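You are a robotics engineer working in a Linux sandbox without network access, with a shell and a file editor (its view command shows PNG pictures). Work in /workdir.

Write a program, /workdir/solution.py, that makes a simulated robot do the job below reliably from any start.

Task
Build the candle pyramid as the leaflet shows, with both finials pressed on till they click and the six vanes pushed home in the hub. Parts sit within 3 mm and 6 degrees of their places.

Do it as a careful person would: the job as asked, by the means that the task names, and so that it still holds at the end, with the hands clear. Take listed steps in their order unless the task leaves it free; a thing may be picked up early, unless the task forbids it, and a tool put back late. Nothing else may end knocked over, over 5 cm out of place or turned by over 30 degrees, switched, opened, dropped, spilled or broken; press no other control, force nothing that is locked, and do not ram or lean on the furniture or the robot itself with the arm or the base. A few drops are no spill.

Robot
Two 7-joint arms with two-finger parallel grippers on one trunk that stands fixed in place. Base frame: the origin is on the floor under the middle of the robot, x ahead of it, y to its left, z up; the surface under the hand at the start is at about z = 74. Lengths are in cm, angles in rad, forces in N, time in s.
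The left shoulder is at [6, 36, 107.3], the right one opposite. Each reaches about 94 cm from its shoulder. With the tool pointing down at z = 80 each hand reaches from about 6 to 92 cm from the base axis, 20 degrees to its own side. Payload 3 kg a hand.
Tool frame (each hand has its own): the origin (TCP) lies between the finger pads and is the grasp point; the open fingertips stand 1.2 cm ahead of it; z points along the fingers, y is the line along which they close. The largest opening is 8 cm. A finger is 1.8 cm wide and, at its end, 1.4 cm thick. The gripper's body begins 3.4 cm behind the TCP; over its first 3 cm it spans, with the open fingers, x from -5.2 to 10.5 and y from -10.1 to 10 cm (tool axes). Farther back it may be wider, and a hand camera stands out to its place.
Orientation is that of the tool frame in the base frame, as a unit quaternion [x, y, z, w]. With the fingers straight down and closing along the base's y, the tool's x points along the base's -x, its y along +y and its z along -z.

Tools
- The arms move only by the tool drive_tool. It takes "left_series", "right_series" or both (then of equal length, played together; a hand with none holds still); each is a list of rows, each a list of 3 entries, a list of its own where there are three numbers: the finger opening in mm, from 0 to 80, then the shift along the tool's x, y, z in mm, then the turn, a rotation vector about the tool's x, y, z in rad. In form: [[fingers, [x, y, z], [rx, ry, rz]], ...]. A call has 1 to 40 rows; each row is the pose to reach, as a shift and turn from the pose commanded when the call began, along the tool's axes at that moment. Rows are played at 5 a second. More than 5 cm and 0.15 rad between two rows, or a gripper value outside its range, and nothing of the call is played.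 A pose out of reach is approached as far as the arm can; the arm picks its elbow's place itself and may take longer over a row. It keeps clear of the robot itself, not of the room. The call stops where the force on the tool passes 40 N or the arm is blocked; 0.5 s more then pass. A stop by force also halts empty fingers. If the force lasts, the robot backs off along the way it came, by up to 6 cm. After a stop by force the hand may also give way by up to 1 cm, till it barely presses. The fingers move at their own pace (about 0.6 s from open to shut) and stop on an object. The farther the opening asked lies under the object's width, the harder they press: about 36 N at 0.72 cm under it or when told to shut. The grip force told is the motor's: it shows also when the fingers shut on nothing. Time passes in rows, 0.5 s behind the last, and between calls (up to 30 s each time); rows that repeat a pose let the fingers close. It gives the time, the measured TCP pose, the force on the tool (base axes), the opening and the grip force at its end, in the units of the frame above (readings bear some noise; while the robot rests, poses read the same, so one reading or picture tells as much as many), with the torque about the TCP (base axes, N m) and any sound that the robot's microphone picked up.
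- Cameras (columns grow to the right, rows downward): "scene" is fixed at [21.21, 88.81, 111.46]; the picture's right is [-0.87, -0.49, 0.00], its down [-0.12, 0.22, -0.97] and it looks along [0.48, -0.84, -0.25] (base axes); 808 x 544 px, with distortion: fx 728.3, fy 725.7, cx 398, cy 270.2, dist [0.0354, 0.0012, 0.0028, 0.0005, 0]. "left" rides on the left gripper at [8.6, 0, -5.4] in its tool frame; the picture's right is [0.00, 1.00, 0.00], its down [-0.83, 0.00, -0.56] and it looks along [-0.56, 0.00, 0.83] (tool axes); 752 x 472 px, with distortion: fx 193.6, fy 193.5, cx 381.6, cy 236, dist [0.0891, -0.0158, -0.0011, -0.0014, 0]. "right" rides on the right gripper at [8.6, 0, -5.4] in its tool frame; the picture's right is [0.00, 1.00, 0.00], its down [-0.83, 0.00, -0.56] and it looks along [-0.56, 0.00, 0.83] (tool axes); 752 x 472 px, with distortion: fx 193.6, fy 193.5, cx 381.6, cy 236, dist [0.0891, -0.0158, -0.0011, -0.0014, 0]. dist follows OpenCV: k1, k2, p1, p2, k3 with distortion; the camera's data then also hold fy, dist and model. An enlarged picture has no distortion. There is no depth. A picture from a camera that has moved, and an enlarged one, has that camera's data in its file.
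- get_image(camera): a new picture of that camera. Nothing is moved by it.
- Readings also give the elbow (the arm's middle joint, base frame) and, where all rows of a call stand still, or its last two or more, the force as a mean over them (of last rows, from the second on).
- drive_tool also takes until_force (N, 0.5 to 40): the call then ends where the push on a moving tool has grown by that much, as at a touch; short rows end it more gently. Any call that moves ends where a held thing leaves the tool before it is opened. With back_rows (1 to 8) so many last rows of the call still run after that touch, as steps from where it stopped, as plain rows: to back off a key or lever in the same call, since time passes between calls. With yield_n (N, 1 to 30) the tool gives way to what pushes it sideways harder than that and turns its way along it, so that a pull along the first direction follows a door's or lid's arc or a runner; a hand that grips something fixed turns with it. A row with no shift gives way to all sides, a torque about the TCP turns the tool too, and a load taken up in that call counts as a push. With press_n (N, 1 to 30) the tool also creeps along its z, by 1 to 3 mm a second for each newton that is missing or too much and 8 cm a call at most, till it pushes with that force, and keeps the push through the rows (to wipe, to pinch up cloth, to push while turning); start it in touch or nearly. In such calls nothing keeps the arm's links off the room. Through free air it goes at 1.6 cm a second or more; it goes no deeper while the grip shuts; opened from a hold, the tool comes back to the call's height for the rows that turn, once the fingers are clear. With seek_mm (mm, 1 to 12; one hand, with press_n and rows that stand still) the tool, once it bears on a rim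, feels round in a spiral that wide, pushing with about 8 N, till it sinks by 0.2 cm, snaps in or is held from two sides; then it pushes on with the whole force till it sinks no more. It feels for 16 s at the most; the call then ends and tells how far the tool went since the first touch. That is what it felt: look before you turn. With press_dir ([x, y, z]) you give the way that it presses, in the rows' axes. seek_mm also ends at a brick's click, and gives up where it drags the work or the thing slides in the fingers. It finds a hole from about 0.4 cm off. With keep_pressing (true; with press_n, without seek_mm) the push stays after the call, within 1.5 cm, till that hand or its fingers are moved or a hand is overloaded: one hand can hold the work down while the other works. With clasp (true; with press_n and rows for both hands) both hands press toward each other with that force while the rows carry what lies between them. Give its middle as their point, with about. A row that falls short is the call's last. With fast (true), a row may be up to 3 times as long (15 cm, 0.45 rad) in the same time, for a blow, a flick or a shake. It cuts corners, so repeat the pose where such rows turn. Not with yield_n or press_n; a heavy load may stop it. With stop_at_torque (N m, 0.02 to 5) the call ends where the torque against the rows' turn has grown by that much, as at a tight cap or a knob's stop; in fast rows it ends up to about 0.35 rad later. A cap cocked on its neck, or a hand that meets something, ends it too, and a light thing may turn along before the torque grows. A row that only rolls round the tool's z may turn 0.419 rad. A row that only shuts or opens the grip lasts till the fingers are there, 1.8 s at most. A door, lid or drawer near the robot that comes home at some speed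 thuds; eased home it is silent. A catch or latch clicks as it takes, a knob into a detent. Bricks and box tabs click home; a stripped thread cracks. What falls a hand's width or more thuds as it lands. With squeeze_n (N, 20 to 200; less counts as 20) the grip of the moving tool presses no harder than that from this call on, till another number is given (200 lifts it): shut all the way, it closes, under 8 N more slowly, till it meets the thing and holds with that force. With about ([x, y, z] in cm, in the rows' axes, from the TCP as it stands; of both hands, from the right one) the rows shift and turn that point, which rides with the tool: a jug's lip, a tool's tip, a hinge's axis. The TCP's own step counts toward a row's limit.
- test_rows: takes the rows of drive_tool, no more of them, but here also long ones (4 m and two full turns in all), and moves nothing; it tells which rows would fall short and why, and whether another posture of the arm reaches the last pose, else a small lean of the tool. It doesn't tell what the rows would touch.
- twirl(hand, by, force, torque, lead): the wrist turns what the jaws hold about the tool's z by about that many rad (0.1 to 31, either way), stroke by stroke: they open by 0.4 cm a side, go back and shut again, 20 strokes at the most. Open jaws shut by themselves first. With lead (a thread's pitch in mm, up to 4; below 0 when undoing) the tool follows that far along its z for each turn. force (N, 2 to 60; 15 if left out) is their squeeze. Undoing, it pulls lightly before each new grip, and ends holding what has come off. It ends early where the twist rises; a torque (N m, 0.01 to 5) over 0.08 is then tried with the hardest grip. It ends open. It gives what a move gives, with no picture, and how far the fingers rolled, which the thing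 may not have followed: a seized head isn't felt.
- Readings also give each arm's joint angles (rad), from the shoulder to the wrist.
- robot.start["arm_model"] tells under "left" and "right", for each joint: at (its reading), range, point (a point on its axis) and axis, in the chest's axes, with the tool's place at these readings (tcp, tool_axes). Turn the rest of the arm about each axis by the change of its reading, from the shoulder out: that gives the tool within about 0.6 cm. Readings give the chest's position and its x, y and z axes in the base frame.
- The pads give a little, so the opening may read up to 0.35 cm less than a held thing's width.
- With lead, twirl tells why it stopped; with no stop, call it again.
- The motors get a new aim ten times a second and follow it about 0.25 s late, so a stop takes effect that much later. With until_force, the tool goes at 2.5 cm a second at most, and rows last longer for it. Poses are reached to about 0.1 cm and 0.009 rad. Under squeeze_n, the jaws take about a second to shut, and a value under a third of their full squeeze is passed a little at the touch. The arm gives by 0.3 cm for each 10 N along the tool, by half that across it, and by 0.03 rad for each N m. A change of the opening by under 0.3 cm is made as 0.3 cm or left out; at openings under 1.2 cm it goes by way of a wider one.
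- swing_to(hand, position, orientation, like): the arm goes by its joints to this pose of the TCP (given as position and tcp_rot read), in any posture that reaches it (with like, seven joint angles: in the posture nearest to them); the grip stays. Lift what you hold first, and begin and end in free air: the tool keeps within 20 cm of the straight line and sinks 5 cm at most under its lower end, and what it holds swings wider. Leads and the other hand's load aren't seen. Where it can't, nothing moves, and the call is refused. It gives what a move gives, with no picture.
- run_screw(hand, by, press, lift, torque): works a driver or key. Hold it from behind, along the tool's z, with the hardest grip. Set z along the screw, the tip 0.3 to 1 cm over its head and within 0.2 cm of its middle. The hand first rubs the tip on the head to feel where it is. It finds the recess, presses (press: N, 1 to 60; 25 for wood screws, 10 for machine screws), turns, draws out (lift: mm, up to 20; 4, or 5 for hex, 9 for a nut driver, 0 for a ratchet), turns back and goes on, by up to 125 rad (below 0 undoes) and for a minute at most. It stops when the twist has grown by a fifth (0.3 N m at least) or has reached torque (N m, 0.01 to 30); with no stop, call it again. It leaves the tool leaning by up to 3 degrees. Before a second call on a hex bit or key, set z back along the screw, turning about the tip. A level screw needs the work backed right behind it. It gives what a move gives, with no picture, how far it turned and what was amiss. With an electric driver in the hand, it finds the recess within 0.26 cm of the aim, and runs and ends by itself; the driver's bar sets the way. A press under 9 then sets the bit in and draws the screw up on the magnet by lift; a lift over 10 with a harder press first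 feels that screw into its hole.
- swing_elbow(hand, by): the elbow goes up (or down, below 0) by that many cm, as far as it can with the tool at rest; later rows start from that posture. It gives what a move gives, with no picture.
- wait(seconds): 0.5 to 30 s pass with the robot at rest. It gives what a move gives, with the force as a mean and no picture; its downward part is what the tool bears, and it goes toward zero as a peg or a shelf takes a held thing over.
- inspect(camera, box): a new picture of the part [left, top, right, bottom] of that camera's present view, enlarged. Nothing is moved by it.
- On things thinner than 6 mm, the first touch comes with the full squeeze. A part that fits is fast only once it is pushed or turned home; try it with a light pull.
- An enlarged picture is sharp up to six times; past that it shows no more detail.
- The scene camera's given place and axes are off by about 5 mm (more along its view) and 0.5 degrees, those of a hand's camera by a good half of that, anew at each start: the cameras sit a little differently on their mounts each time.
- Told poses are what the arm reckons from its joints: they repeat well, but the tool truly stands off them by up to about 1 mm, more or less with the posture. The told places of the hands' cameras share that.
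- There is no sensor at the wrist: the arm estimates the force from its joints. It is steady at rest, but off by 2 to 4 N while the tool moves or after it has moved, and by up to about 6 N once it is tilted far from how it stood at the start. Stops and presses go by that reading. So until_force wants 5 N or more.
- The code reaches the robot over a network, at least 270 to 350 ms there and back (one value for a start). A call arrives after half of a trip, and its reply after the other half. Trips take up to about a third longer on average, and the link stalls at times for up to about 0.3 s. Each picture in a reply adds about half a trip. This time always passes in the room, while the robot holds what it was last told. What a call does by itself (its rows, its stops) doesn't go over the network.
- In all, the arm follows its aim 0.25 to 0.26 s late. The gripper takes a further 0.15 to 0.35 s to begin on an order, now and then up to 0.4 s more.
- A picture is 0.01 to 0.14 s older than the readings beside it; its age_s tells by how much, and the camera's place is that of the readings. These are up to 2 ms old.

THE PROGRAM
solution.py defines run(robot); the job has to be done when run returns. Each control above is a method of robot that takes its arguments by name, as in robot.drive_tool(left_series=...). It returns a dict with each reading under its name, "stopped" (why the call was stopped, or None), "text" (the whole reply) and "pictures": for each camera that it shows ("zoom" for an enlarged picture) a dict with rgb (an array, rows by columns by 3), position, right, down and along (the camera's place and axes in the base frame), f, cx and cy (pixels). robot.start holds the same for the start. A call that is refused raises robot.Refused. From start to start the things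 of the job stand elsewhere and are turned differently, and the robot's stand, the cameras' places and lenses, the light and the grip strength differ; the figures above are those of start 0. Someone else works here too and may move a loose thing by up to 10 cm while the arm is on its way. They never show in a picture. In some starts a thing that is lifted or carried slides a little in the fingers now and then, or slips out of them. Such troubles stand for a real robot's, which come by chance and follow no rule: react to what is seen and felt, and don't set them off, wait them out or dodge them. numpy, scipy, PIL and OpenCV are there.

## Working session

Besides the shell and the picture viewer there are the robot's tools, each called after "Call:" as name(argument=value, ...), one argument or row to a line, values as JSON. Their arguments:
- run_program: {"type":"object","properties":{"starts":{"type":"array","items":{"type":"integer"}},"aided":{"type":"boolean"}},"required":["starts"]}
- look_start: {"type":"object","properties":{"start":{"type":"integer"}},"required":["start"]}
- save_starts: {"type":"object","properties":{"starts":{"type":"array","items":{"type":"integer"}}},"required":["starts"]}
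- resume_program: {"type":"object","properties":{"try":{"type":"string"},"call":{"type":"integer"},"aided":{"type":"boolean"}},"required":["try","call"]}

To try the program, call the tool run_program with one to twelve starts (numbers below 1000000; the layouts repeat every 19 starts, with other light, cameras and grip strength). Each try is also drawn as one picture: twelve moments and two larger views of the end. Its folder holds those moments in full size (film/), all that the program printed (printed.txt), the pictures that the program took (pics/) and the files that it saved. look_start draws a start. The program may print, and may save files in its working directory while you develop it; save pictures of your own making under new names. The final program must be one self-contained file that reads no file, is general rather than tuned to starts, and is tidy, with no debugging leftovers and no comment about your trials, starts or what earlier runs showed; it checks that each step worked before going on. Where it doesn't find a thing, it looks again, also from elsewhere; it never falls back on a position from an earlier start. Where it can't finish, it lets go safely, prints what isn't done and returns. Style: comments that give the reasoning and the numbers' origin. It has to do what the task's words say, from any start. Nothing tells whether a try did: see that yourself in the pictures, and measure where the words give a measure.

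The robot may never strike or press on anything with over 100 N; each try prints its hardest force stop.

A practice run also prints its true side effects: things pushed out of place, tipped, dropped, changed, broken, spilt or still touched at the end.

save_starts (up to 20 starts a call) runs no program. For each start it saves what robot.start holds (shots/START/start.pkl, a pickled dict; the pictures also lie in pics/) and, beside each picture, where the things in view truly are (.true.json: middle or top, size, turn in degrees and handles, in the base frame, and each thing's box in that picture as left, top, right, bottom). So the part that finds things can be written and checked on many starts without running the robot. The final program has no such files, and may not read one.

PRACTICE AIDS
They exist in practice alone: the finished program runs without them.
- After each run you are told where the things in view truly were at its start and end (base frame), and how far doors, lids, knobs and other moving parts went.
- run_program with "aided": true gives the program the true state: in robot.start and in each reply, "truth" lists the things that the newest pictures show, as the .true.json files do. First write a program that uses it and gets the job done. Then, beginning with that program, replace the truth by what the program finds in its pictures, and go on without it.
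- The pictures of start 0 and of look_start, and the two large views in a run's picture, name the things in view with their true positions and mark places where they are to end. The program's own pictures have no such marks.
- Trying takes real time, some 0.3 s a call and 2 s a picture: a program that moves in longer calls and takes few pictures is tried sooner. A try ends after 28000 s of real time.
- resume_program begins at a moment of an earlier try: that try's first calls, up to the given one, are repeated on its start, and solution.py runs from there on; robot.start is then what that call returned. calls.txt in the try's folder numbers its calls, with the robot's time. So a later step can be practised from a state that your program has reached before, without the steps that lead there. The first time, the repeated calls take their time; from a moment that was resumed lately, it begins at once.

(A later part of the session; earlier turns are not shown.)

```bash
cd /workdir; ls; wc -l src/*
```

```text
__pycache__
ba1.py
build.sh
dev.py
devtail.py
dv.py
e1.py
e2.py
e3.py
e4.py
e5.py
e6.py
kin0.py
kin1.py
lib0.py
mkres.py
montage.py
pics
rect.py
runs
shots
solution.py
src
start0
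tmp
   92 src/a_core.py
  158 src/b_shape.py
   81 src/c_parts.py
  164 src/d_view.py
  248 src/e_survey.py
  185 src/f_arm.py
  235 src/g_robot.py
  210 src/h_plan.py
  304 src/i_job.py
 1677 total
```

```bash
cd /workdir; cat src/a_core.py src/b_shape.py src/c_parts.py
```

```text
"""Builds the candle pyramid in the order of its leaflet.

Every part has a measured model. Wide pictures from both hands show roughly where the parts lie;
before each grasp and each insertion the models are fitted to the edges in an enlarged picture.
Grasps are chosen so that the hand reaches, and is clear, both where the part lies and where it goes.
Lengths are in cm, forces in N, angles in degrees unless a name or comment says otherwise.
"""
import itertools

import cv2
import numpy as np
from scipy import ndimage
from scipy.spatial import cKDTree
from scipy.spatial.transform import Rotation

TABLE = 74.0  # height of the table top, as the task gives it
HANDS = ("left", "right")
OTHER = {"left": "right", "right": "left"}
SIDE = {"left": 1, "right": -1}
X, Y, Z = np.eye(3)


class Trouble(Exception):
    """A step did not go as it should; the text says what was seen or felt."""


# ---------------------------------------------------------------- poses (4 x 4 matrices)

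def norm(v):
    return np.linalg.norm(v, axis=-1)


def unit(v):
    v = np.asarray(v, float)
    return v / np.maximum(norm(v), 1e-12)[..., None]


def frame(place=(0, 0, 0), axes=np.eye(3)):
    pose = np.eye(4)
    pose[:3, :3], pose[:3, 3] = axes, place
    return pose


def shift(x=0.0, y=0.0, z=0.0):
    return frame((x, y, z))


def turn(axis, degrees):
    return frame(axes=Rotation.from_rotvec(unit(axis) * np.radians(degrees)).as_matrix())


def inverse(pose):
    return frame(-pose[:3, :3].T @ pose[:3, 3], pose[:3, :3].T)


def apply(pose, points):
    return np.asarray(points, float) @ pose[:3, :3].T + pose[:3, 3]


def motion(six):
    """The pose made of a shift and a rotation vector (rad)."""
    return frame(six[:3], Rotation.from_rotvec(six[3:]).as_matrix())


def difference(start, end):
    """Shift and rotation vector (rad) from one pose to another, in the first one's axes."""
    step = inverse(start) @ end
    return np.r_[step[:3, 3], Rotation.from_matrix(step[:3, :3]).as_rotvec()]


def angle(a, b):
    return np.degrees(np.arccos(np.clip(unit(a) @ unit(b), -1, 1)))


def bearing(v):
    return np.degrees(np.arctan2(v[1], v[0]))


def swing(a, b):
    """The least turn that takes direction a to direction b."""
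    axis = np.cross(a, b)
    if norm(axis) < 1e-9:
        axis = np.cross(a, X if abs(unit(a)[0]) < 0.9 else Y)
    return turn(axis, angle(a, b))


def about(point, pose):
    """The same turn, made about a point."""
    return frame(point) @ pose @ frame(-np.asarray(point, float))


DOWN = turn(Y, 180)  # fingers straight down, closing along y, the camera on the robot's side


# ---------------------------------------------------------------- models of the things

def thinned(points, cell):
    """Indices that keep one point in each cell of a grid."""
    return np.sort(np.unique(np.floor(points / cell).astype(int), axis=0, return_index=True)[1])


class Solid:
    """A piece given by (station, half-width) along its z: round, or flat if it has a thickness."""

    def __init__(self, outline, place=np.eye(4), thickness=None):
        self.outline, self.place, self.thickness = outline, place, thickness
        self.stations, self.widths = np.array(outline, float).T
        if thickness:
            ring = np.array([(1, 1), (-1, 1), (-1, -1), (1, -1)])
            scale = np.c_[self.widths, np.full(len(outline), thickness / 2)]
        else:
            around = np.linspace(0, 2 * np.pi, 48, endpoint=False)
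            ring, scale = np.c_[np.cos(around), np.sin(around)], np.c_[self.widths, self.widths]
        scale = np.vstack([(0, 0), scale, (0, 0)])  # the empty first and last ring close the ends
        height = np.r_[self.stations[0], self.stations, self.stations[-1]]
        rings = np.dstack([scale[:, None] * ring, np.repeat(height[:, None], len(ring), 1)])
        self.low, self.high = rings.min((0, 1)), rings.max((0, 1))
        self.rings = apply(place, rings)
        beside = np.roll(self.rings, -1, 1)
        self.normals = unit(np.cross(beside[1:] - self.rings[:-1], self.rings[1:] - beside[:-1]))

    def edges(self):
        """Ends of all the mesh's edges, with the normals of the two faces that meet in each."""
        rings, normals = self.rings, self.normals
        across = rings[1:-1], np.roll(rings, -1, 1)[1:-1], normals[:-1], normals[1:]
        along = rings[1:-2], rings[2:-1], np.roll(normals, 1, 1)[1:-1], normals[1:-1]
        return [np.vstack([a.reshape(-1, 3), b.reshape(-1, 3)]) for a, b in zip(across, along)]

    def skin(self, spacing):
        """Points all over the surface, and their normals."""
        points, normals = [], []
        for first, second, normal in zip(self.rings[:-1], self.rings[1:], self.normals):
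            length = norm(second - first).max()
            for ring in np.linspace(first, second, int(length / spacing) + 2):
                side = np.roll(ring, -1, 0) - ring
                for share in np.linspace(0, 1, int(norm(side).max() / spacing) + 1, endpoint=False):
                    points.append(ring + share * side)
                    normals.append(normal)
        return np.vstack(points), np.vstack(normals)

    def holds(self, points, margin=0.0):
        """Which points (in the piece's own axes) lie inside it, grown by the margin."""
        x, y, z = np.moveaxis(points, -1, 0)
        inside = (z > self.stations[0] - margin) & (z < self.stations[-1] + margin)
        width = np.interp(z, self.stations, self.widths) + margin
        if self.thickness:
            return inside & (abs(x) < width) & (abs(y) < self.thickness / 2 + margin)
        return inside & (np.hypot(x, y) < width)

    def hides(self, points, eye):
        """Which points the piece hides from the eye (both in the model's axes)."""
        back = inverse(self.place)
        points, ray = apply(back, points), apply(back, eye) - apply(back, points)
        ray[ray == 0] = 1e-9
        a, b = (self.low - points) / ray, (self.high - points) / ray
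        enter, leave = np.minimum(a, b).max(1).clip(0), np.maximum(a, b).min(1).clip(None, 1)
        hidden = enter < leave
        steps = np.linspace(enter[hidden], leave[hidden], 40, axis=1)[..., None]
        hidden[hidden] = self.holds(points[hidden, None] + steps * ray[hidden, None], -0.03).any(1)
        return hidden


def slab(outline, bottom, top, y=0.0):
    """A flat piece that lies along x."""
    return Solid(outline, frame((0, y, (bottom + top) / 2), np.c_[Y, Z, X]), top - bottom)


def block(length, width, height, x=0.0):
    return slab([(x - length / 2, width / 2), (x + length / 2, width / 2)], 0, height)


def circle(centre, radius):
    """The rim of a hole that opens upward, as (corners, normal)."""
    around = np.linspace(0, 2 * np.pi, 25)[:, None]
    return centre + radius * (np.cos(around) * X + np.sin(around) * Y), Z


class Model:
    """Solids and marks (lines on their faces) of one kind of thing."""

    def __init__(self, name, colour, solids, marks=(), spacing=0.1, period=0):
        self.name, self.colour, self.solids, self.marks = name, colour, solids, marks
        self.spacing = spacing
        self.period = period  # it looks the same again after this turn about z; 0: after any
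        self.round = not any(solid.thickness for solid in solids)
        edges = [solid.edges() for solid in solids]
        edges += [[line[:-1], line[1:]] + [np.tile(normal, (len(line) - 1, 1))] * 2
                  for line, normal in marks]
        start, end, left, right = (np.vstack(column) for column in zip(*edges))
        mark = np.arange(len(start)) >= sum(len(e[0]) for e in edges[:len(solids)])
        counts = np.ceil(norm(end - start) / spacing).astype(int)
        edge = np.repeat(np.arange(len(start)), counts)
        share = np.concatenate([(np.arange(n) + 0.5) / n for n in counts if n])
        self.points = start[edge] + share[:, None] * (end - start)[edge]
        self.tangents, self.mark = unit(end - start)[edge], mark[edge]
        self.left, self.right = left[edge], right[edge]
        # Faces that meet at over 45 degrees differ enough in shade to show a line between them.
        self.crease = (self.left * self.right).sum(1) < 0.7
        if solids:
            skin, normals = (np.vstack(c) for c in zip(*(s.skin(2 * spacing) for s in solids)))
            keep = thinned(skin, 3 * spacing)
            self.skin, self.normals = skin[keep], normals[keep]
            self.middle = (skin.min(0) + skin.max(0)) / 2
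            self.radius = norm(skin - self.middle).max()

    def holds(self, points, margin=0.0):
        return np.any([s.holds(apply(inverse(s.place), points), margin) for s in self.solids], 0)

    def lines(self, eye):
        """Indices of the edge points that can show from the eye: outline, creases and marks."""
        sight = unit(eye - self.points)
        left, right = (self.left * sight).sum(1), (self.right * sight).sum(1)
        return np.flatnonzero((left * right < 0) | (left > 0) & self.crease | (left > 0.2) & self.mark)


class Thing:
    """A model at a pose in the base frame."""

    def __init__(self, model, pose):
        self.model, self.pose = model, pose
        self.seat = None  # the thing it has been fitted to

    @property
    def middle(self):
        return apply(self.pose, self.model.middle)

    @property
    def skin(self):
        return apply(self.pose, self.model.skin)

    def hides(self, points, eye):
        ray = unit(points - eye)
        offset = self.middle - eye
        hidden = norm(np.cross(ray, offset)) < self.model.radius
        if hidden.any():
            back = inverse(self.pose)
            local = apply(back, points[hidden])
            hidden[hidden] = np.any([s.hides(local, apply(back, eye)) for s in self.model.solids], 0)
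        return hidden



def united(thing, riders):
    """A thing and those fitted to it, as one."""
    model, back = thing.model, inverse(thing.pose)
    if riders:
        solids = [Solid(s.outline, back @ rider.pose @ s.place, s.thickness)
                  for rider in riders for s in rider.model.solids]
        model = Model(model.name, model.colour, model.solids + solids, model.marks, model.spacing, 360)
    return Thing(model, thing.pose)

def slot_rim(slot):
    """The mouth of a slot, 1.06 by 0.35, on the hub's round side."""
    corners = [(0, 0.53 * u, 0.175 * v) for u, v in
               ((1, 1), (0, 1), (-1, 1), (-1, -1), (0, -1), (1, -1), (1, 1))]
    rim = apply(slot, corners)
    outward = slot[:3, 0]
    rim += outward * np.sqrt(HUB_RADIUS ** 2 - norm(rim[:, :2]) ** 2)[:, None]
    return rim, outward


# All sizes were measured by fitting these outlines to close pictures from several sides.
# A model's origin is under its lowest point, and its z points up as it stands in the pyramid.
CUPS = [turn(Z, a)[:3, 0] * 7.4 for a in (50, 130, 230, 310)]
POST_HOLES = [7 * X, -7 * X]
TREE_HOLES = [turn(Z, a)[:3, 0] * 3.35 for a in (0, 120, 240)]
HUB_RADIUS = 2.7
SLOTS = [turn(Z, a) @ shift(z=1.25) @ turn(X, 30) for a in range(0, 360, 60)]  # x points outward

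BASE = Model(
    "base", "brown",
    [Solid([(0.6, 9.2), (0.95, 9.55), (1.8, 9.55), (2.4, 9.2)]), Solid([(2.4, 0.95), (2.9, 0.95)])]
    + [Solid([(2.4, 1.04), (3.64, 1.04), (3.76, 1.15), (3.8, 1.15)], frame(cup)) for cup in CUPS],
    [circle(cup + 3.8 * Z, 0.87) for cup in CUPS] + [circle(2.79 * Z, 0.31)]
    + [circle(hole + 2.28 * Z, 0.41) for hole in POST_HOLES], spacing=0.16, period=180)
TURNTABLE = Model(
    "turntable", "pale",
    [Solid([(0, 0.19), (0.15, 0.3), (1.6, 0.3), (1.6, 0.9), (1.9, 0.9)]),
     Solid([(1.9, 4.8), (2.08, 5), (2.72, 5), (2.9, 4.8)]),
     Solid([(2.9, 0.61), (7.7, 0.61), (8.25, 0.3), (16.55, 0.3), (16.7, 0.19)])],
    [circle(hole + 2.78 * Z, 0.41) for hole in TREE_HOLES], period=120)
TREE = Model("tree", "green", [Solid([
    (0, 0.22), (0.22, 0.4), (0.68, 0.4), (0.68, 0.7), (1.1, 0.7), (1.29, 1.19), (2.3, 1.14),
    (2.79, 0.64), (2.99, 0.95), (3.39, 0.82), (3.97, 0.49), (4.17, 0.7), (4.66, 0.68),
    (5.26, 0.43), (5.6, 0.08)])])
CANDLE = Model("candle", "red", [Solid([(0, 0.57), (0.15, 0.69), (5.15, 0.69), (5.8, 0.3)])])
POST = Model("post", "pale", [Solid([
    (0, 0.27), (0.16, 0.4), (1.3, 0.4), (1.3, 0.85), (2.16, 0.85), (2.59, 0.55), (3.33, 0.71),
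    (4.33, 0.91), (6.03, 0.75), (9.12, 0.52), (9.55, 0.72), (9.81, 0.8), (10.06, 0.74),
    (10.52, 0.54), (11.12, 0.8), (11.8, 0.8), (11.8, 0.4), (13.86, 0.4), (14.1, 0.22)])])
CROSSBAR = Model(
    "crossbar", "brown",
    [slab([(-8.3, 0.37), (-7.98, 0.88), (-7.4, 1.08), (7.4, 1.08), (7.98, 0.88), (8.3, 0.37)], 0, 1.35)],
    [circle(hole + 1.23 * Z, 0.42) for hole in POST_HOLES] + [circle(1.23 * Z, 0.34)], period=180)
FINIAL = Model("finial", "pale", [Solid([(0, 0.79), (0.26, 0.88), (1.19, 0.87), (2.02, 0.1)])])
HUB = Model("hub", "brown", [Solid([(0, 2.5), (0.2, HUB_RADIUS), (2.2, HUB_RADIUS), (2.45, 0.3)])],
            [slot_rim(slot) for slot in SLOTS], period=60)
VANE = Model("vane", "pale", [slab(  # the origin is at the tip of its tang
    [(0, 0.34), (0.25, 0.49), (2, 0.49), (4, 1.34), (7.8, 1.44), (8.6, 1.1), (9, 0.39)],
    -0.145, 0.145)], period=360)

# What the parts come on, and the leaflet on its prop: the hands have to keep clear of these.
CANDLE_RACK = Model("candle rack", "pale", [block(9.5, 22, 2)], spacing=0.2, period=180)
POST_RACK = Model("post rack", "pale", [block(4.5, 26, 2.75)], spacing=0.2, period=180)
RAILS = Model("vane rails", "pale",
              [block(0.8, 30, 1.2, -2), block(0.8, 30, 1.2, 2), block(3.2, 30, 0.3)],
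              spacing=0.15, period=180)
LEAFLET = Model("leaflet", "white", [Solid([(0, 13.8), (26.6, 0.1)], thickness=42)], spacing=0.4,
                period=180)

FIXTURES = {CANDLE_RACK: CANDLE, POST_RACK: POST, RAILS: VANE, LEAFLET: None}  # and what each bears
KIT = {BASE: 1, TURNTABLE: 1, POST: 2, VANE: 6, CROSSBAR: 1, HUB: 1, TREE: 3, CANDLE: 4, FINIAL: 2}

# Tilts (about y) in which each part comes to rest, and the heights of what it may stand on:
# the table, the bottom of a rack's hole or the rails.
RESTS = {
    TURNTABLE: [(0, 0), (22, 0), (0, 1.2), (22, 0.8), (109, 0)],
    TREE: [(0, 0), (103, 0)],
    CANDLE: [(0, 0.8), (0, 0), (90, 0)],
    POST: [(0, 1.5), (0, 0), (90, 0)],
    FINIAL: [(0, 0), (90, 0), (133, 0)],
    HUB: [(0, 0), (90, 0), (180, 0)],
    VANE: [(0, 1.2), (0, 0), (14, 0), (-14, 0)],
}


def resting(model, tilt, floor=0.0):
    """The pose of a model at rest at the origin of the table."""
    pose = turn(Y, tilt)
    lowest = 0 if tilt == 0 and model is not VANE else apply(pose, model.points)[:, 2].min()
    return shift(z=TABLE + floor - lowest) @ pose
```

```bash
cd /workdir; cat src/d_view.py src/e_survey.py
```

```text
# ---------------------------------------------------------------- fitting models to pictures

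class View:
    """An undistorted picture and the pose of the camera that took it."""

    def __init__(self, picture, pose):
        self.rgb, self.pose, self.eye = np.asarray(picture["rgb"]), pose, pose[:3, 3]
        self.f, self.centre = picture["f"], np.array([picture["cx"], picture["cy"]], float)
        self.height, self.width = self.rgb.shape[:2]
        self.blind = np.zeros((self.height, self.width), bool)  # where the robot is in the way
        # The root evens out contrast between light and shade; the blur takes the grain away.
        self.tones = cv2.GaussianBlur(np.sqrt(self.rgb.astype(np.float32) / 255), (0, 0), 0.8)

    def project(self, points):
        local = (points - self.eye) @ self.pose[:3, :3]
        depth = np.maximum(local[..., 2], 1e-3)
        return self.centre + self.f * local[..., :2] / depth[..., None], depth

    def cells(self, pixels):
        """Row and column indices of pixels, and which of them are in plain view."""
        u, v = np.moveaxis(np.round(pixels).clip(-1, 1e4).astype(int), -1, 0)
        index = v.clip(0, self.height - 1), u.clip(0, self.width - 1)
        inside = (u > 1) & (u < self.width - 2) & (v > 1) & (v < self.height - 2)
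        return index, inside & ~self.blind[index]

    def across(self, points, tangents):
        """Directions in the picture that stand square on these edges."""
        along = self.project(points + 0.01 * tangents)[0] - self.project(points)[0]
        return unit(along)[..., ::-1] * (1, -1)

    def lines(self, thing, others):
        """Indices of those edge points of a thing that nothing hides, a few pixels apart."""
        model = thing.model
        shown = model.lines(apply(inverse(thing.pose), self.eye))
        pixels, _ = self.project(apply(thing.pose, model.points[shown]))
        seen = self.cells(pixels)[1]
        shown = shown[seen][thinned(pixels[seen], 2.5)]
        shown = shown[::len(shown) // 700 + 1]
        for other in [thing] * bool(model.solids) + [o for o in others if o is not thing]:
            # A mark may lie a little under its face, so it is tested from 0.3 cm above.
            raised = model.points[shown] + 0.3 * model.left[shown] * model.mark[shown, None]
            shown = shown[~other.hides(apply(thing.pose, raised), self.eye)]
        return shown

    def match(self, thing, reach, others):
        """Looks for the thing's edges, up to reach (cm) across where its pose puts them.

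        Gives the model's points, the normals and the pixels found, and how clear each edge was.
        """
        model, shown = thing.model, self.lines(thing, others)
        if not len(shown):
            return np.zeros((0, 3)), np.zeros((0, 2)), np.zeros((0, 2)), np.zeros(0)
        points = apply(thing.pose, model.points[shown])
        pixels, depth = self.project(points)
        normals = self.across(points, model.tangents[shown] @ thing.pose[:3, :3].T)
        along = normals[:, ::-1] * (-1, 1)
        span = max(reach * self.f / np.median(depth), 2.0)
        step = max(0.5, span / 40)
        offsets = step * np.arange(-int(span / step) - 3, int(span / step) + 4)
        strip = 0
        for aside in (-1.2, 0, 1.2):  # a mean along the edge tells it from grain
            grid = ((pixels + aside * along)[:, None] + offsets[:, None] * normals[:, None])
            grid = grid.astype(np.float32)
            strip = strip + cv2.remap(self.tones, grid[..., 0], grid[..., 1], cv2.INTER_CUBIC,
                                      borderMode=cv2.BORDER_REPLICATE) / 3
        slope = norm(strip[:, 4:] - strip[:, :-4])
        before, peak, after = slope[:, :-2], slope[:, 1:-1], slope[:, 2:]
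        offsets = offsets[3:-3]
        merit = peak * ((peak >= before) & (peak > after)) * np.exp(-(offsets / span) ** 2)
        rows, best = np.arange(len(shown)), merit.argmax(1)
        before, peak, after = before[rows, best], peak[rows, best], after[rows, best]
        between = 0.5 * (before - after) / np.minimum(before - 2 * peak + after, -1e-6)
        found = pixels + (offsets[best] + step * between.clip(-1, 1))[:, None] * normals
        # Grain makes slopes of about 0.01; an edge of 0.06 is beyond doubt.
        clarity = ((peak - 0.015) / 0.045).clip(0, 1) * (merit[rows, best] > 0)
        return model.points[shown], normals, found, clarity * self.cells(found)[1]


def fit(thing, views, spread, reach, others=(), pivot=None):
    """Moves a thing till its edges lie on those of the views; gives the share of them that do.

    spread says how far the present pose may be off along and about (degrees) the axes of pivot,
    which by default are the base frame's, at the thing's origin.
    """
    pivot = frame(thing.pose[:3, 3]) if pivot is None else pivot
    local, before = inverse(pivot) @ thing.pose, thing.pose
    prior = 1 / np.r_[spread[:3], np.radians(spread[3:])] ** 2
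    total, share = np.zeros(6), 0.0
    for span in np.r_[np.geomspace(reach, 0.06, 3 + int(5 * reach)), 0.06]:
        matches = [view.match(thing, span, others) for view in views]
        clarity = np.concatenate([m[3] for m in matches])
        if clarity.sum() < 12:
            return 0.0
        for _ in range(4):
            misses, slopes, grains = [], [], []
            for view, (points, normals, found, _) in zip(views, matches):
                points = apply(thing.pose, points)
                pixels, depth = view.project(points)
                misses.append(((found - pixels) * normals).sum(1) * depth / view.f)
                across = np.c_[normals, -((pixels - view.centre) * normals).sum(1) / view.f]
                across = across @ view.pose[:3, :3].T @ pivot[:3, :3]
                slopes.append(np.c_[across, np.cross(apply(inverse(pivot), points) - total[:3], across)])
                grains.append(np.hypot(0.6 * depth / view.f, 0.015))  # of the picture and the model
            miss, slope, grain = np.concatenate(misses), np.vstack(slopes), np.concatenate(grains)
            scale = np.maximum(grain, span / 3)
            weight = clarity / (1 + (miss / scale) ** 2) ** 2 / scale ** 2
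            weight *= min(1, 60 / clarity.sum())  # neighbours on an edge err alike
            normal = slope.T @ (weight[:, None] * slope) + np.diag(prior)
            change = np.linalg.solve(normal, slope.T @ (weight * miss) - prior * total)
            spun = Rotation.from_rotvec(change[3:]) * Rotation.from_rotvec(total[3:])
            total = np.r_[total[:3] + change[:3], spun.as_rotvec()]
            thing.pose = pivot @ motion(total) @ local
        share = np.mean((clarity > 0.2) & (abs(miss) < 1.7 * grain))
    if not thing.model.period:  # its turn about its own axis does not show, so it stays as it was
        thing.pose = frame(thing.pose[:3, 3], (swing(before[:3, 2], thing.pose[:3, 2]) @ before)[:3, :3])
    return share


def scan(thing, views, poses, step, others=(), marks=False):
    """Gives a thing the one of these poses, about step (cm) apart, that has most edge under it."""
    model, poses = thing.model, np.array(poses)
    turns = poses[:, :3, :3].transpose(0, 2, 1)
    score = -1e-3 * norm(poses[:, :3, 3] - thing.pose[:3, 3])
    for view in views:
        shown = np.flatnonzero(model.mark) if marks else view.lines(thing, others)
        shown = shown[::len(shown) // 150 + 1]
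        if not len(shown):
            continue
        points = model.points[shown] @ turns + poses[:, None, :3, 3]
        pixels, depth = view.project(points)
        normals = view.across(points, model.tangents[shown] @ turns)
        blur = max(0.5 * step * view.f / np.median(depth), 0.7)
        soft = cv2.GaussianBlur(view.tones, (0, 0), min(blur, 20))
        ahead, seen = view.cells(pixels + 1.5 * blur * normals)
        behind, seen_too = view.cells(pixels - 1.5 * blur * normals)
        if marks:
            seen &= (model.left[shown] @ turns * unit(view.eye - points)).sum(-1) > 0.2
        contrast = norm(soft[ahead] - soft[behind]).clip(0, 0.15) - 0.03
        score = score + (contrast * (seen & seen_too)).mean(1)
    thing.pose = poses[score.argmax()]


def slide(thing, views, reach, step, others=(), pivot=np.eye(4)):
    """Tries a grid of shifts, up to reach along each axis of pivot."""
    grid = itertools.product(*(step * np.arange(-int(r / step), int(r / step) + 1) for r in reach))
    scan(thing, views, [frame(pivot[:3, :3] @ g) @ thing.pose for g in grid], step, others)


def lean(thing, views, reach, centre, others=()):
    """Tries leaning a long thing about a point, by up to reach degrees to all sides."""
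    length = norm(thing.skin - centre).max()
    steps = np.arange(-np.radians(reach), np.radians(reach), 0.5 / length)
    leans = [np.r_[0, 0, 0, thing.pose[:3, :2] @ pair] for pair in itertools.product(steps, steps)]
    scan(thing, views, [about(centre, motion(six)) @ thing.pose for six in leans], 0.5, others)


def spin(thing, views):
    """Finds how a round thing is turned about its axis, from its holes, cups or slots."""
    model = thing.model
    step = 0.15 / norm(model.points[model.mark, :2]).max()
    turns = np.arange(-model.period / 2, model.period / 2, np.degrees(step))
    scan(thing, views, [thing.pose @ turn(Z, a) for a in turns], 0.15, marks=True)


# ---------------------------------------------------------------- finding things in wide pictures

# Colours as (log red/green, log blue/green), less those of the table in the same camera, which
# takes the cast of light and camera away. Each runs along a line from glare to shade.
COLOURS = {
    "table": [(-0.05, 0.06), (0.04, -0.05)],
    "white": [(0.11, -0.14), (0.14, -0.21)],
    "pale": [(0.18, -0.31), (0.33, -0.57)],
    "brown": [(0.37, -0.29), (0.6, -0.58)],
    "green": [(-0.17, -0.32), (-0.42, -0.55)],
    "red": [(0.85, -0.45), (1.45, -0.33)],
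}
MUTE = len(COLOURS)  # a pixel that has no vote


def chroma(view):
    logs = np.log(cv2.GaussianBlur(view.rgb.astype(np.float32), (0, 0), 0.6) + 6)
    return logs[..., [0, 2]] - logs[..., [1]]


def table_chroma(views):
    """The table's colour: it fills most of the plane in front of the robot, and is the bluest."""
    plane = np.array(list(itertools.product(range(38, 90), range(-50, 50), [TABLE])), float)
    samples = []
    for view in views:
        index, seen = view.cells(view.project(plane)[0])
        samples.append(chroma(view)[index][seen])
    samples = np.vstack(samples)
    return np.median(samples[samples[:, 1] > np.percentile(samples[:, 1], 40)], 0)


def classify(view, table):
    """For each pixel, the number of the nearest colour."""
    tint, distances = chroma(view) - np.float32(table), []
    for start, end in np.float32(list(COLOURS.values())):
        share = ((tint - start) @ (end - start) / norm(end - start) ** 2).clip(0, 1)
        distances.append(norm(tint - start - share[..., None] * (end - start)))
    return np.where(view.blind, MUTE, np.argmin(distances, 0)).astype(np.uint8)


def silhouette(view, points, size):
    """The pixels covered by balls of this radius (cm) about the points."""
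    mask = np.zeros((view.height, view.width), np.uint8)
    pixels, depth = view.project(points)
    radii = size * view.f / depth + 1
    shown = (depth > 1) & (abs(pixels - view.centre).max(1) < view.width)
    for (u, v), radius in zip(np.round(pixels[shown]).astype(int).tolist(), radii[shown]):
        cv2.circle(mask, (u, v), round(radius), 1, -1)
    return mask > 0


class Votes:
    """Tells for each cell of the space over the table what share of the views show a colour there."""

    CELL = 0.5
    CORNER = np.array([20, -70, TABLE + 0.15])
    SHAPE = (192, 280, 32)

    def __init__(self, views):
        self.views, self.pixels = views, []
        cells = (np.indices(self.SHAPE).reshape(3, -1).T * self.CELL + self.CORNER).astype(np.float32)
        for view in views:
            view.known = np.zeros_like(view.blind)
            (row, column), seen = view.cells(view.project(cells)[0])
            self.pixels.append(np.where(seen, row * view.width + column, -1).astype(np.int32))
        self.over_table = np.ones(self.SHAPE[:2] + (1,), bool)
        top = self.share("table")[..., 0] > 0.5
        xs, ys = (np.flatnonzero(n > 0.2 * n.max()) for n in (top.sum(1), top.sum(0)))
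        self.table = np.array([(xs[0], ys[0]), (xs[-1], ys[-1])]) * self.CELL + self.CORNER[:2]
        self.over_table[:] = False
        self.over_table[xs[0]:xs[-1] + 1, ys[0]:ys[-1] + 1] = True

    def share(self, colour):
        """A cell needs three views to be placed in depth: two count for less, and one is no vote."""
        number = list(COLOURS).index(colour)
        ayes, votes = np.zeros((2, len(self.pixels[0])), np.uint8)
        for view, pixels in zip(self.views, self.pixels):
            shown = np.where(view.known & (view.colours == number), MUTE, view.colours)
            shown = np.append(shown, MUTE).astype(np.uint8)[pixels]
            ayes += shown == number
            votes += shown != MUTE
        ayes, votes = ayes.reshape(self.SHAPE), votes.reshape(self.SHAPE)
        return np.where(self.over_table & (votes > 1), ayes / np.float32(3).clip(votes), np.nan)

    def claim(self, thing):
        """Marks the pixels that a known thing accounts for: they speak for no other."""
        for view in self.views:
            own = view.colours == list(COLOURS).index(thing.model.colour)
            if thing.model is LEAFLET:  # its print has all the colours of the parts
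                own = view.colours != list(COLOURS).index("table")
            view.known |= own & silhouette(view, thing.skin, 2.2 * thing.model.spacing)

    def guesses(self, share, model, rest, near):
        """Likely poses of a resting model, best first: its colour inside it and not round it."""
        inside, outside = (apply(rest, p) - self.CORNER * Z for p in template(model, rest))
        centre = inside[norm(inside - np.median(inside, 0)).argmin()]
        layer = int(np.clip(round(centre[2] / self.CELL), 0, self.SHAPE[2] - 1))
        spots = np.argwhere(ndimage.binary_dilation(share[..., layer] > 0.55, iterations=round(min(model.radius, 6))))
        if near is not None:
            spots = spots[norm(spots * self.CELL + self.CORNER[:2] - near[:2]) < model.radius]
        if not len(spots):
            return []
        spots, found = spots[thinned(spots, 1 + int(model.radius / 12))], []
        upright = abs(rest[2, 2]) > 0.999
        step = min(np.degrees(0.7 / norm((inside - centre)[:, :2]).max()), 20)
        turns = np.arange(0, model.period if upright else 360, step)
        if model is LEAFLET:
            turns = np.arange(-20, 20, step)  # it faces the robot
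        for yaw in [0] if upright and model.round else turns:
            pose = turn(Z, yaw) @ frame(-centre * (1, 1, 0))
            score = self.mean(share, spots, apply(pose, inside), 0)
            best = np.flatnonzero(score > 0.5)
            score = score[best] - self.mean(share, spots[best], apply(pose, outside), 1)
            order = np.argsort(-score)[:(score > 0.25).sum()]
            for i in order[thinned(spots[best[order]], 4)][:25] if len(order) else ():
                place = spots[best[i]] * self.CELL + self.CORNER[:2]
                found.append((score[i], shift(*place) @ pose @ rest))
        poses = [pose for _, pose in sorted(found, key=lambda guess: -guess[0])]
        return [p for p in poses if (np.diff([self.table[0], apply(p, model.middle)[:2], self.table[1]], axis=0) > 0).all()]

    def mean(self, share, spots, points, doubt):
        """The mean share at the points about each spot; where under half vote, doubt fills in."""
        cells = np.round(points / self.CELL).astype(int)
        x, y = ((spots[:, [i]] + cells[:, i]).clip(0, self.SHAPE[i] - 1) for i in (0, 1))
        votes = share[x, y, cells[:, 2].clip(0, self.SHAPE[2] - 1)]
        known = (~np.isnan(votes)).sum(1)
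        lacking = (0.5 * len(points) - known).clip(0)
        return (np.nansum(votes, 1) + doubt * lacking) / (known + lacking)


def template(model, rest):
    """Points just inside a resting model's own colour, and points 0.8 cm beside it."""
    skin, normals = model.skin, model.normals
    height, rise = apply(rest, skin)[:, 2] - TABLE, normals @ rest[2, :3]
    low = height < Votes.CELL * Votes.SHAPE[2]
    if model is TURNTABLE:
        low &= skin[:, 2] < 3  # the spindle is seen against the disc, so it tells nothing
    if model is LEAFLET:
        low &= (height < 1.5) & (skin[:, 0] < -8)  # only its foot is seen against the table
    inside = (skin - 0.2 * normals)[low & ((rise > -0.5) | (model is LEAFLET))]
    beside = unit(normals - rise[:, None] * rest[2, :3])
    outside = (skin + 0.8 * beside)[low & (abs(rise) < 0.6)]
    outside = outside[~model.holds(outside, 0.5)]
    return [points[::len(points) // 90 + 1] for points in (inside, outside)]


def agreement(thing, views):
    """The share of a thing's surface that has its colour; nil if known things account for that."""
    model, right, new = thing.model, [], 0
    points = apply(thing.pose, model.skin - 0.1 * model.normals)
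    normals = model.normals @ thing.pose[:3, :3].T
    for view in views:
        index, seen = view.cells(view.project(points)[0])
        seen &= (normals * unit(view.eye - points)).sum(1) > 0.3
        same = view.colours[index] == list(COLOURS).index(model.colour)
        right += list(same[seen & (same | ~view.known[index])])  # others may stand in front of it
        new += (seen & same & ~view.known[index]).sum()
    return np.mean(right) if new > (0.04 if model in FIXTURES else 0.2) * len(right) else 0.0


def looseness(thing):
    """How far the pose of a loose thing may differ from the rest that it was taken to have."""
    if abs(thing.pose[2, 2]) < 0.9995 or thing.model in (TURNTABLE, VANE):
        return 1, 1, 0.5, 8, 8, 10
    return 1, 1, 0.5 if thing.model in (CANDLE, POST) else 0.03, 0.5, 0.5, 10


def alike(model, a, b):
    """Whether two poses of a model are within reach of the same fit."""
    axis = 2 if model.round else 0
    turned = angle(a[:3, axis], b[:3, axis])
    if not model.round and model.period == 180:
        turned = min(turned, 180 - turned)
    return turned < 25 and norm(apply(a, model.middle) - apply(b, model.middle)) < 1 + model.radius / 6


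def overlap(a, b):
    """Whether much of one thing lies in another (a candle in its rack has a fifth in it)."""
    if norm(a.middle - b.middle) > a.model.radius + b.model.radius:
        return False
    return b.model.holds(apply(inverse(b.pose), a.skin)).mean() > (0.06 if a.model is b.model else 0.35)


def merit(thing, votes, things, itself=None):
    """Fits a guess, and tells how well edges and colour bear it out: over 0.7 is beyond doubt."""
    model, others = thing.model, [other for other in things if other is not itself]
    views = [view for view in votes.views if view.cells(view.project(thing.middle)[0])[1]]
    views = sorted(views, key=lambda view: norm(view.eye - thing.middle))[:5]
    if not views:
        return 0.0
    reach = (2, 5, 0) if model in FIXTURES else (1, 1, 0)
    slide(thing, views, reach, 0.33, others, turn(Z, bearing(thing.pose[:3, 0])))
    if model is TURNTABLE:
        lean(thing, views, 24, apply(thing.pose, 2.4 * Z), others)
    if model.round and model.period:
        spin(thing, views)
    return fit(thing, views, looseness(thing), 0.6, others) * agreement(thing, views) ** 0.5


def squared(thing):
    """The pose of a thing that stands about level, made exactly so: the fit tells height less well."""
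    for tilt, floor in RESTS.get(thing.model, [(0, 0)]):
        rest = turn(Z, bearing(thing.pose[:3, 0])) @ resting(thing.model, tilt, floor)
        offset = thing.middle - apply(rest, thing.model.middle)
        if not tilt and angle(thing.pose[:3, 2], Z) < 6 and abs(offset[2]) < 0.65:
            return shift(*offset[:2]) @ rest
    return thing.pose


def find(votes, model, count, things, near=None):
    """Adds up to count more of a model to things, trying its usual rests first."""
    share, sure, unsure = votes.share(model.colour), [], []
    for rest in RESTS.get(model, [(0, 0)]):
        tried = []
        for pose in votes.guesses(share, model, resting(model, *rest), near) if len(sure) < count else ():
            thing = Thing(model, pose)
            if len(sure) == count or len(tried) > 6 + 3 * count:
                break
            if any(alike(model, pose, other) for other in tried) or any(
                    model.holds(apply(inverse(other.pose), thing.middle), 1.2) for other in sure):
                continue
            tried.append(pose)
            thing.merit = score = merit(thing, votes, things)
            if score > 0.7 and not any(overlap(thing, other) for other in things + sure):
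                sure.append(thing)
            elif score > 0.42 or model in FIXTURES:
                unsure.append((score, thing))
    for _, thing in sorted(unsure, key=lambda pair: -pair[0]):
        if len(sure) < count and not any(overlap(thing, other) for other in things + sure):
            sure.append(thing)
    for thing in sure:
        thing.pose = squared(thing)
        things.append(thing)
        votes.claim(thing)


def find_all(votes, things):
    """Looks for whatever is not yet among the things; the easiest to tell come first."""
    for thing in things:
        votes.claim(thing)
    for model in (LEAFLET, BASE, CANDLE, TREE, CROSSBAR, HUB, POST, CANDLE_RACK, POST_RACK, TURNTABLE,
                  VANE, RAILS, FINIAL):
        lacking = KIT.get(model, 1) - sum(thing.model is model for thing in things)
        borne = [thing.middle for thing in things if thing.model is FIXTURES.get(model)]
        if lacking:
            find(votes, model, lacking, things, np.median(borne, 0) if borne else None)
```

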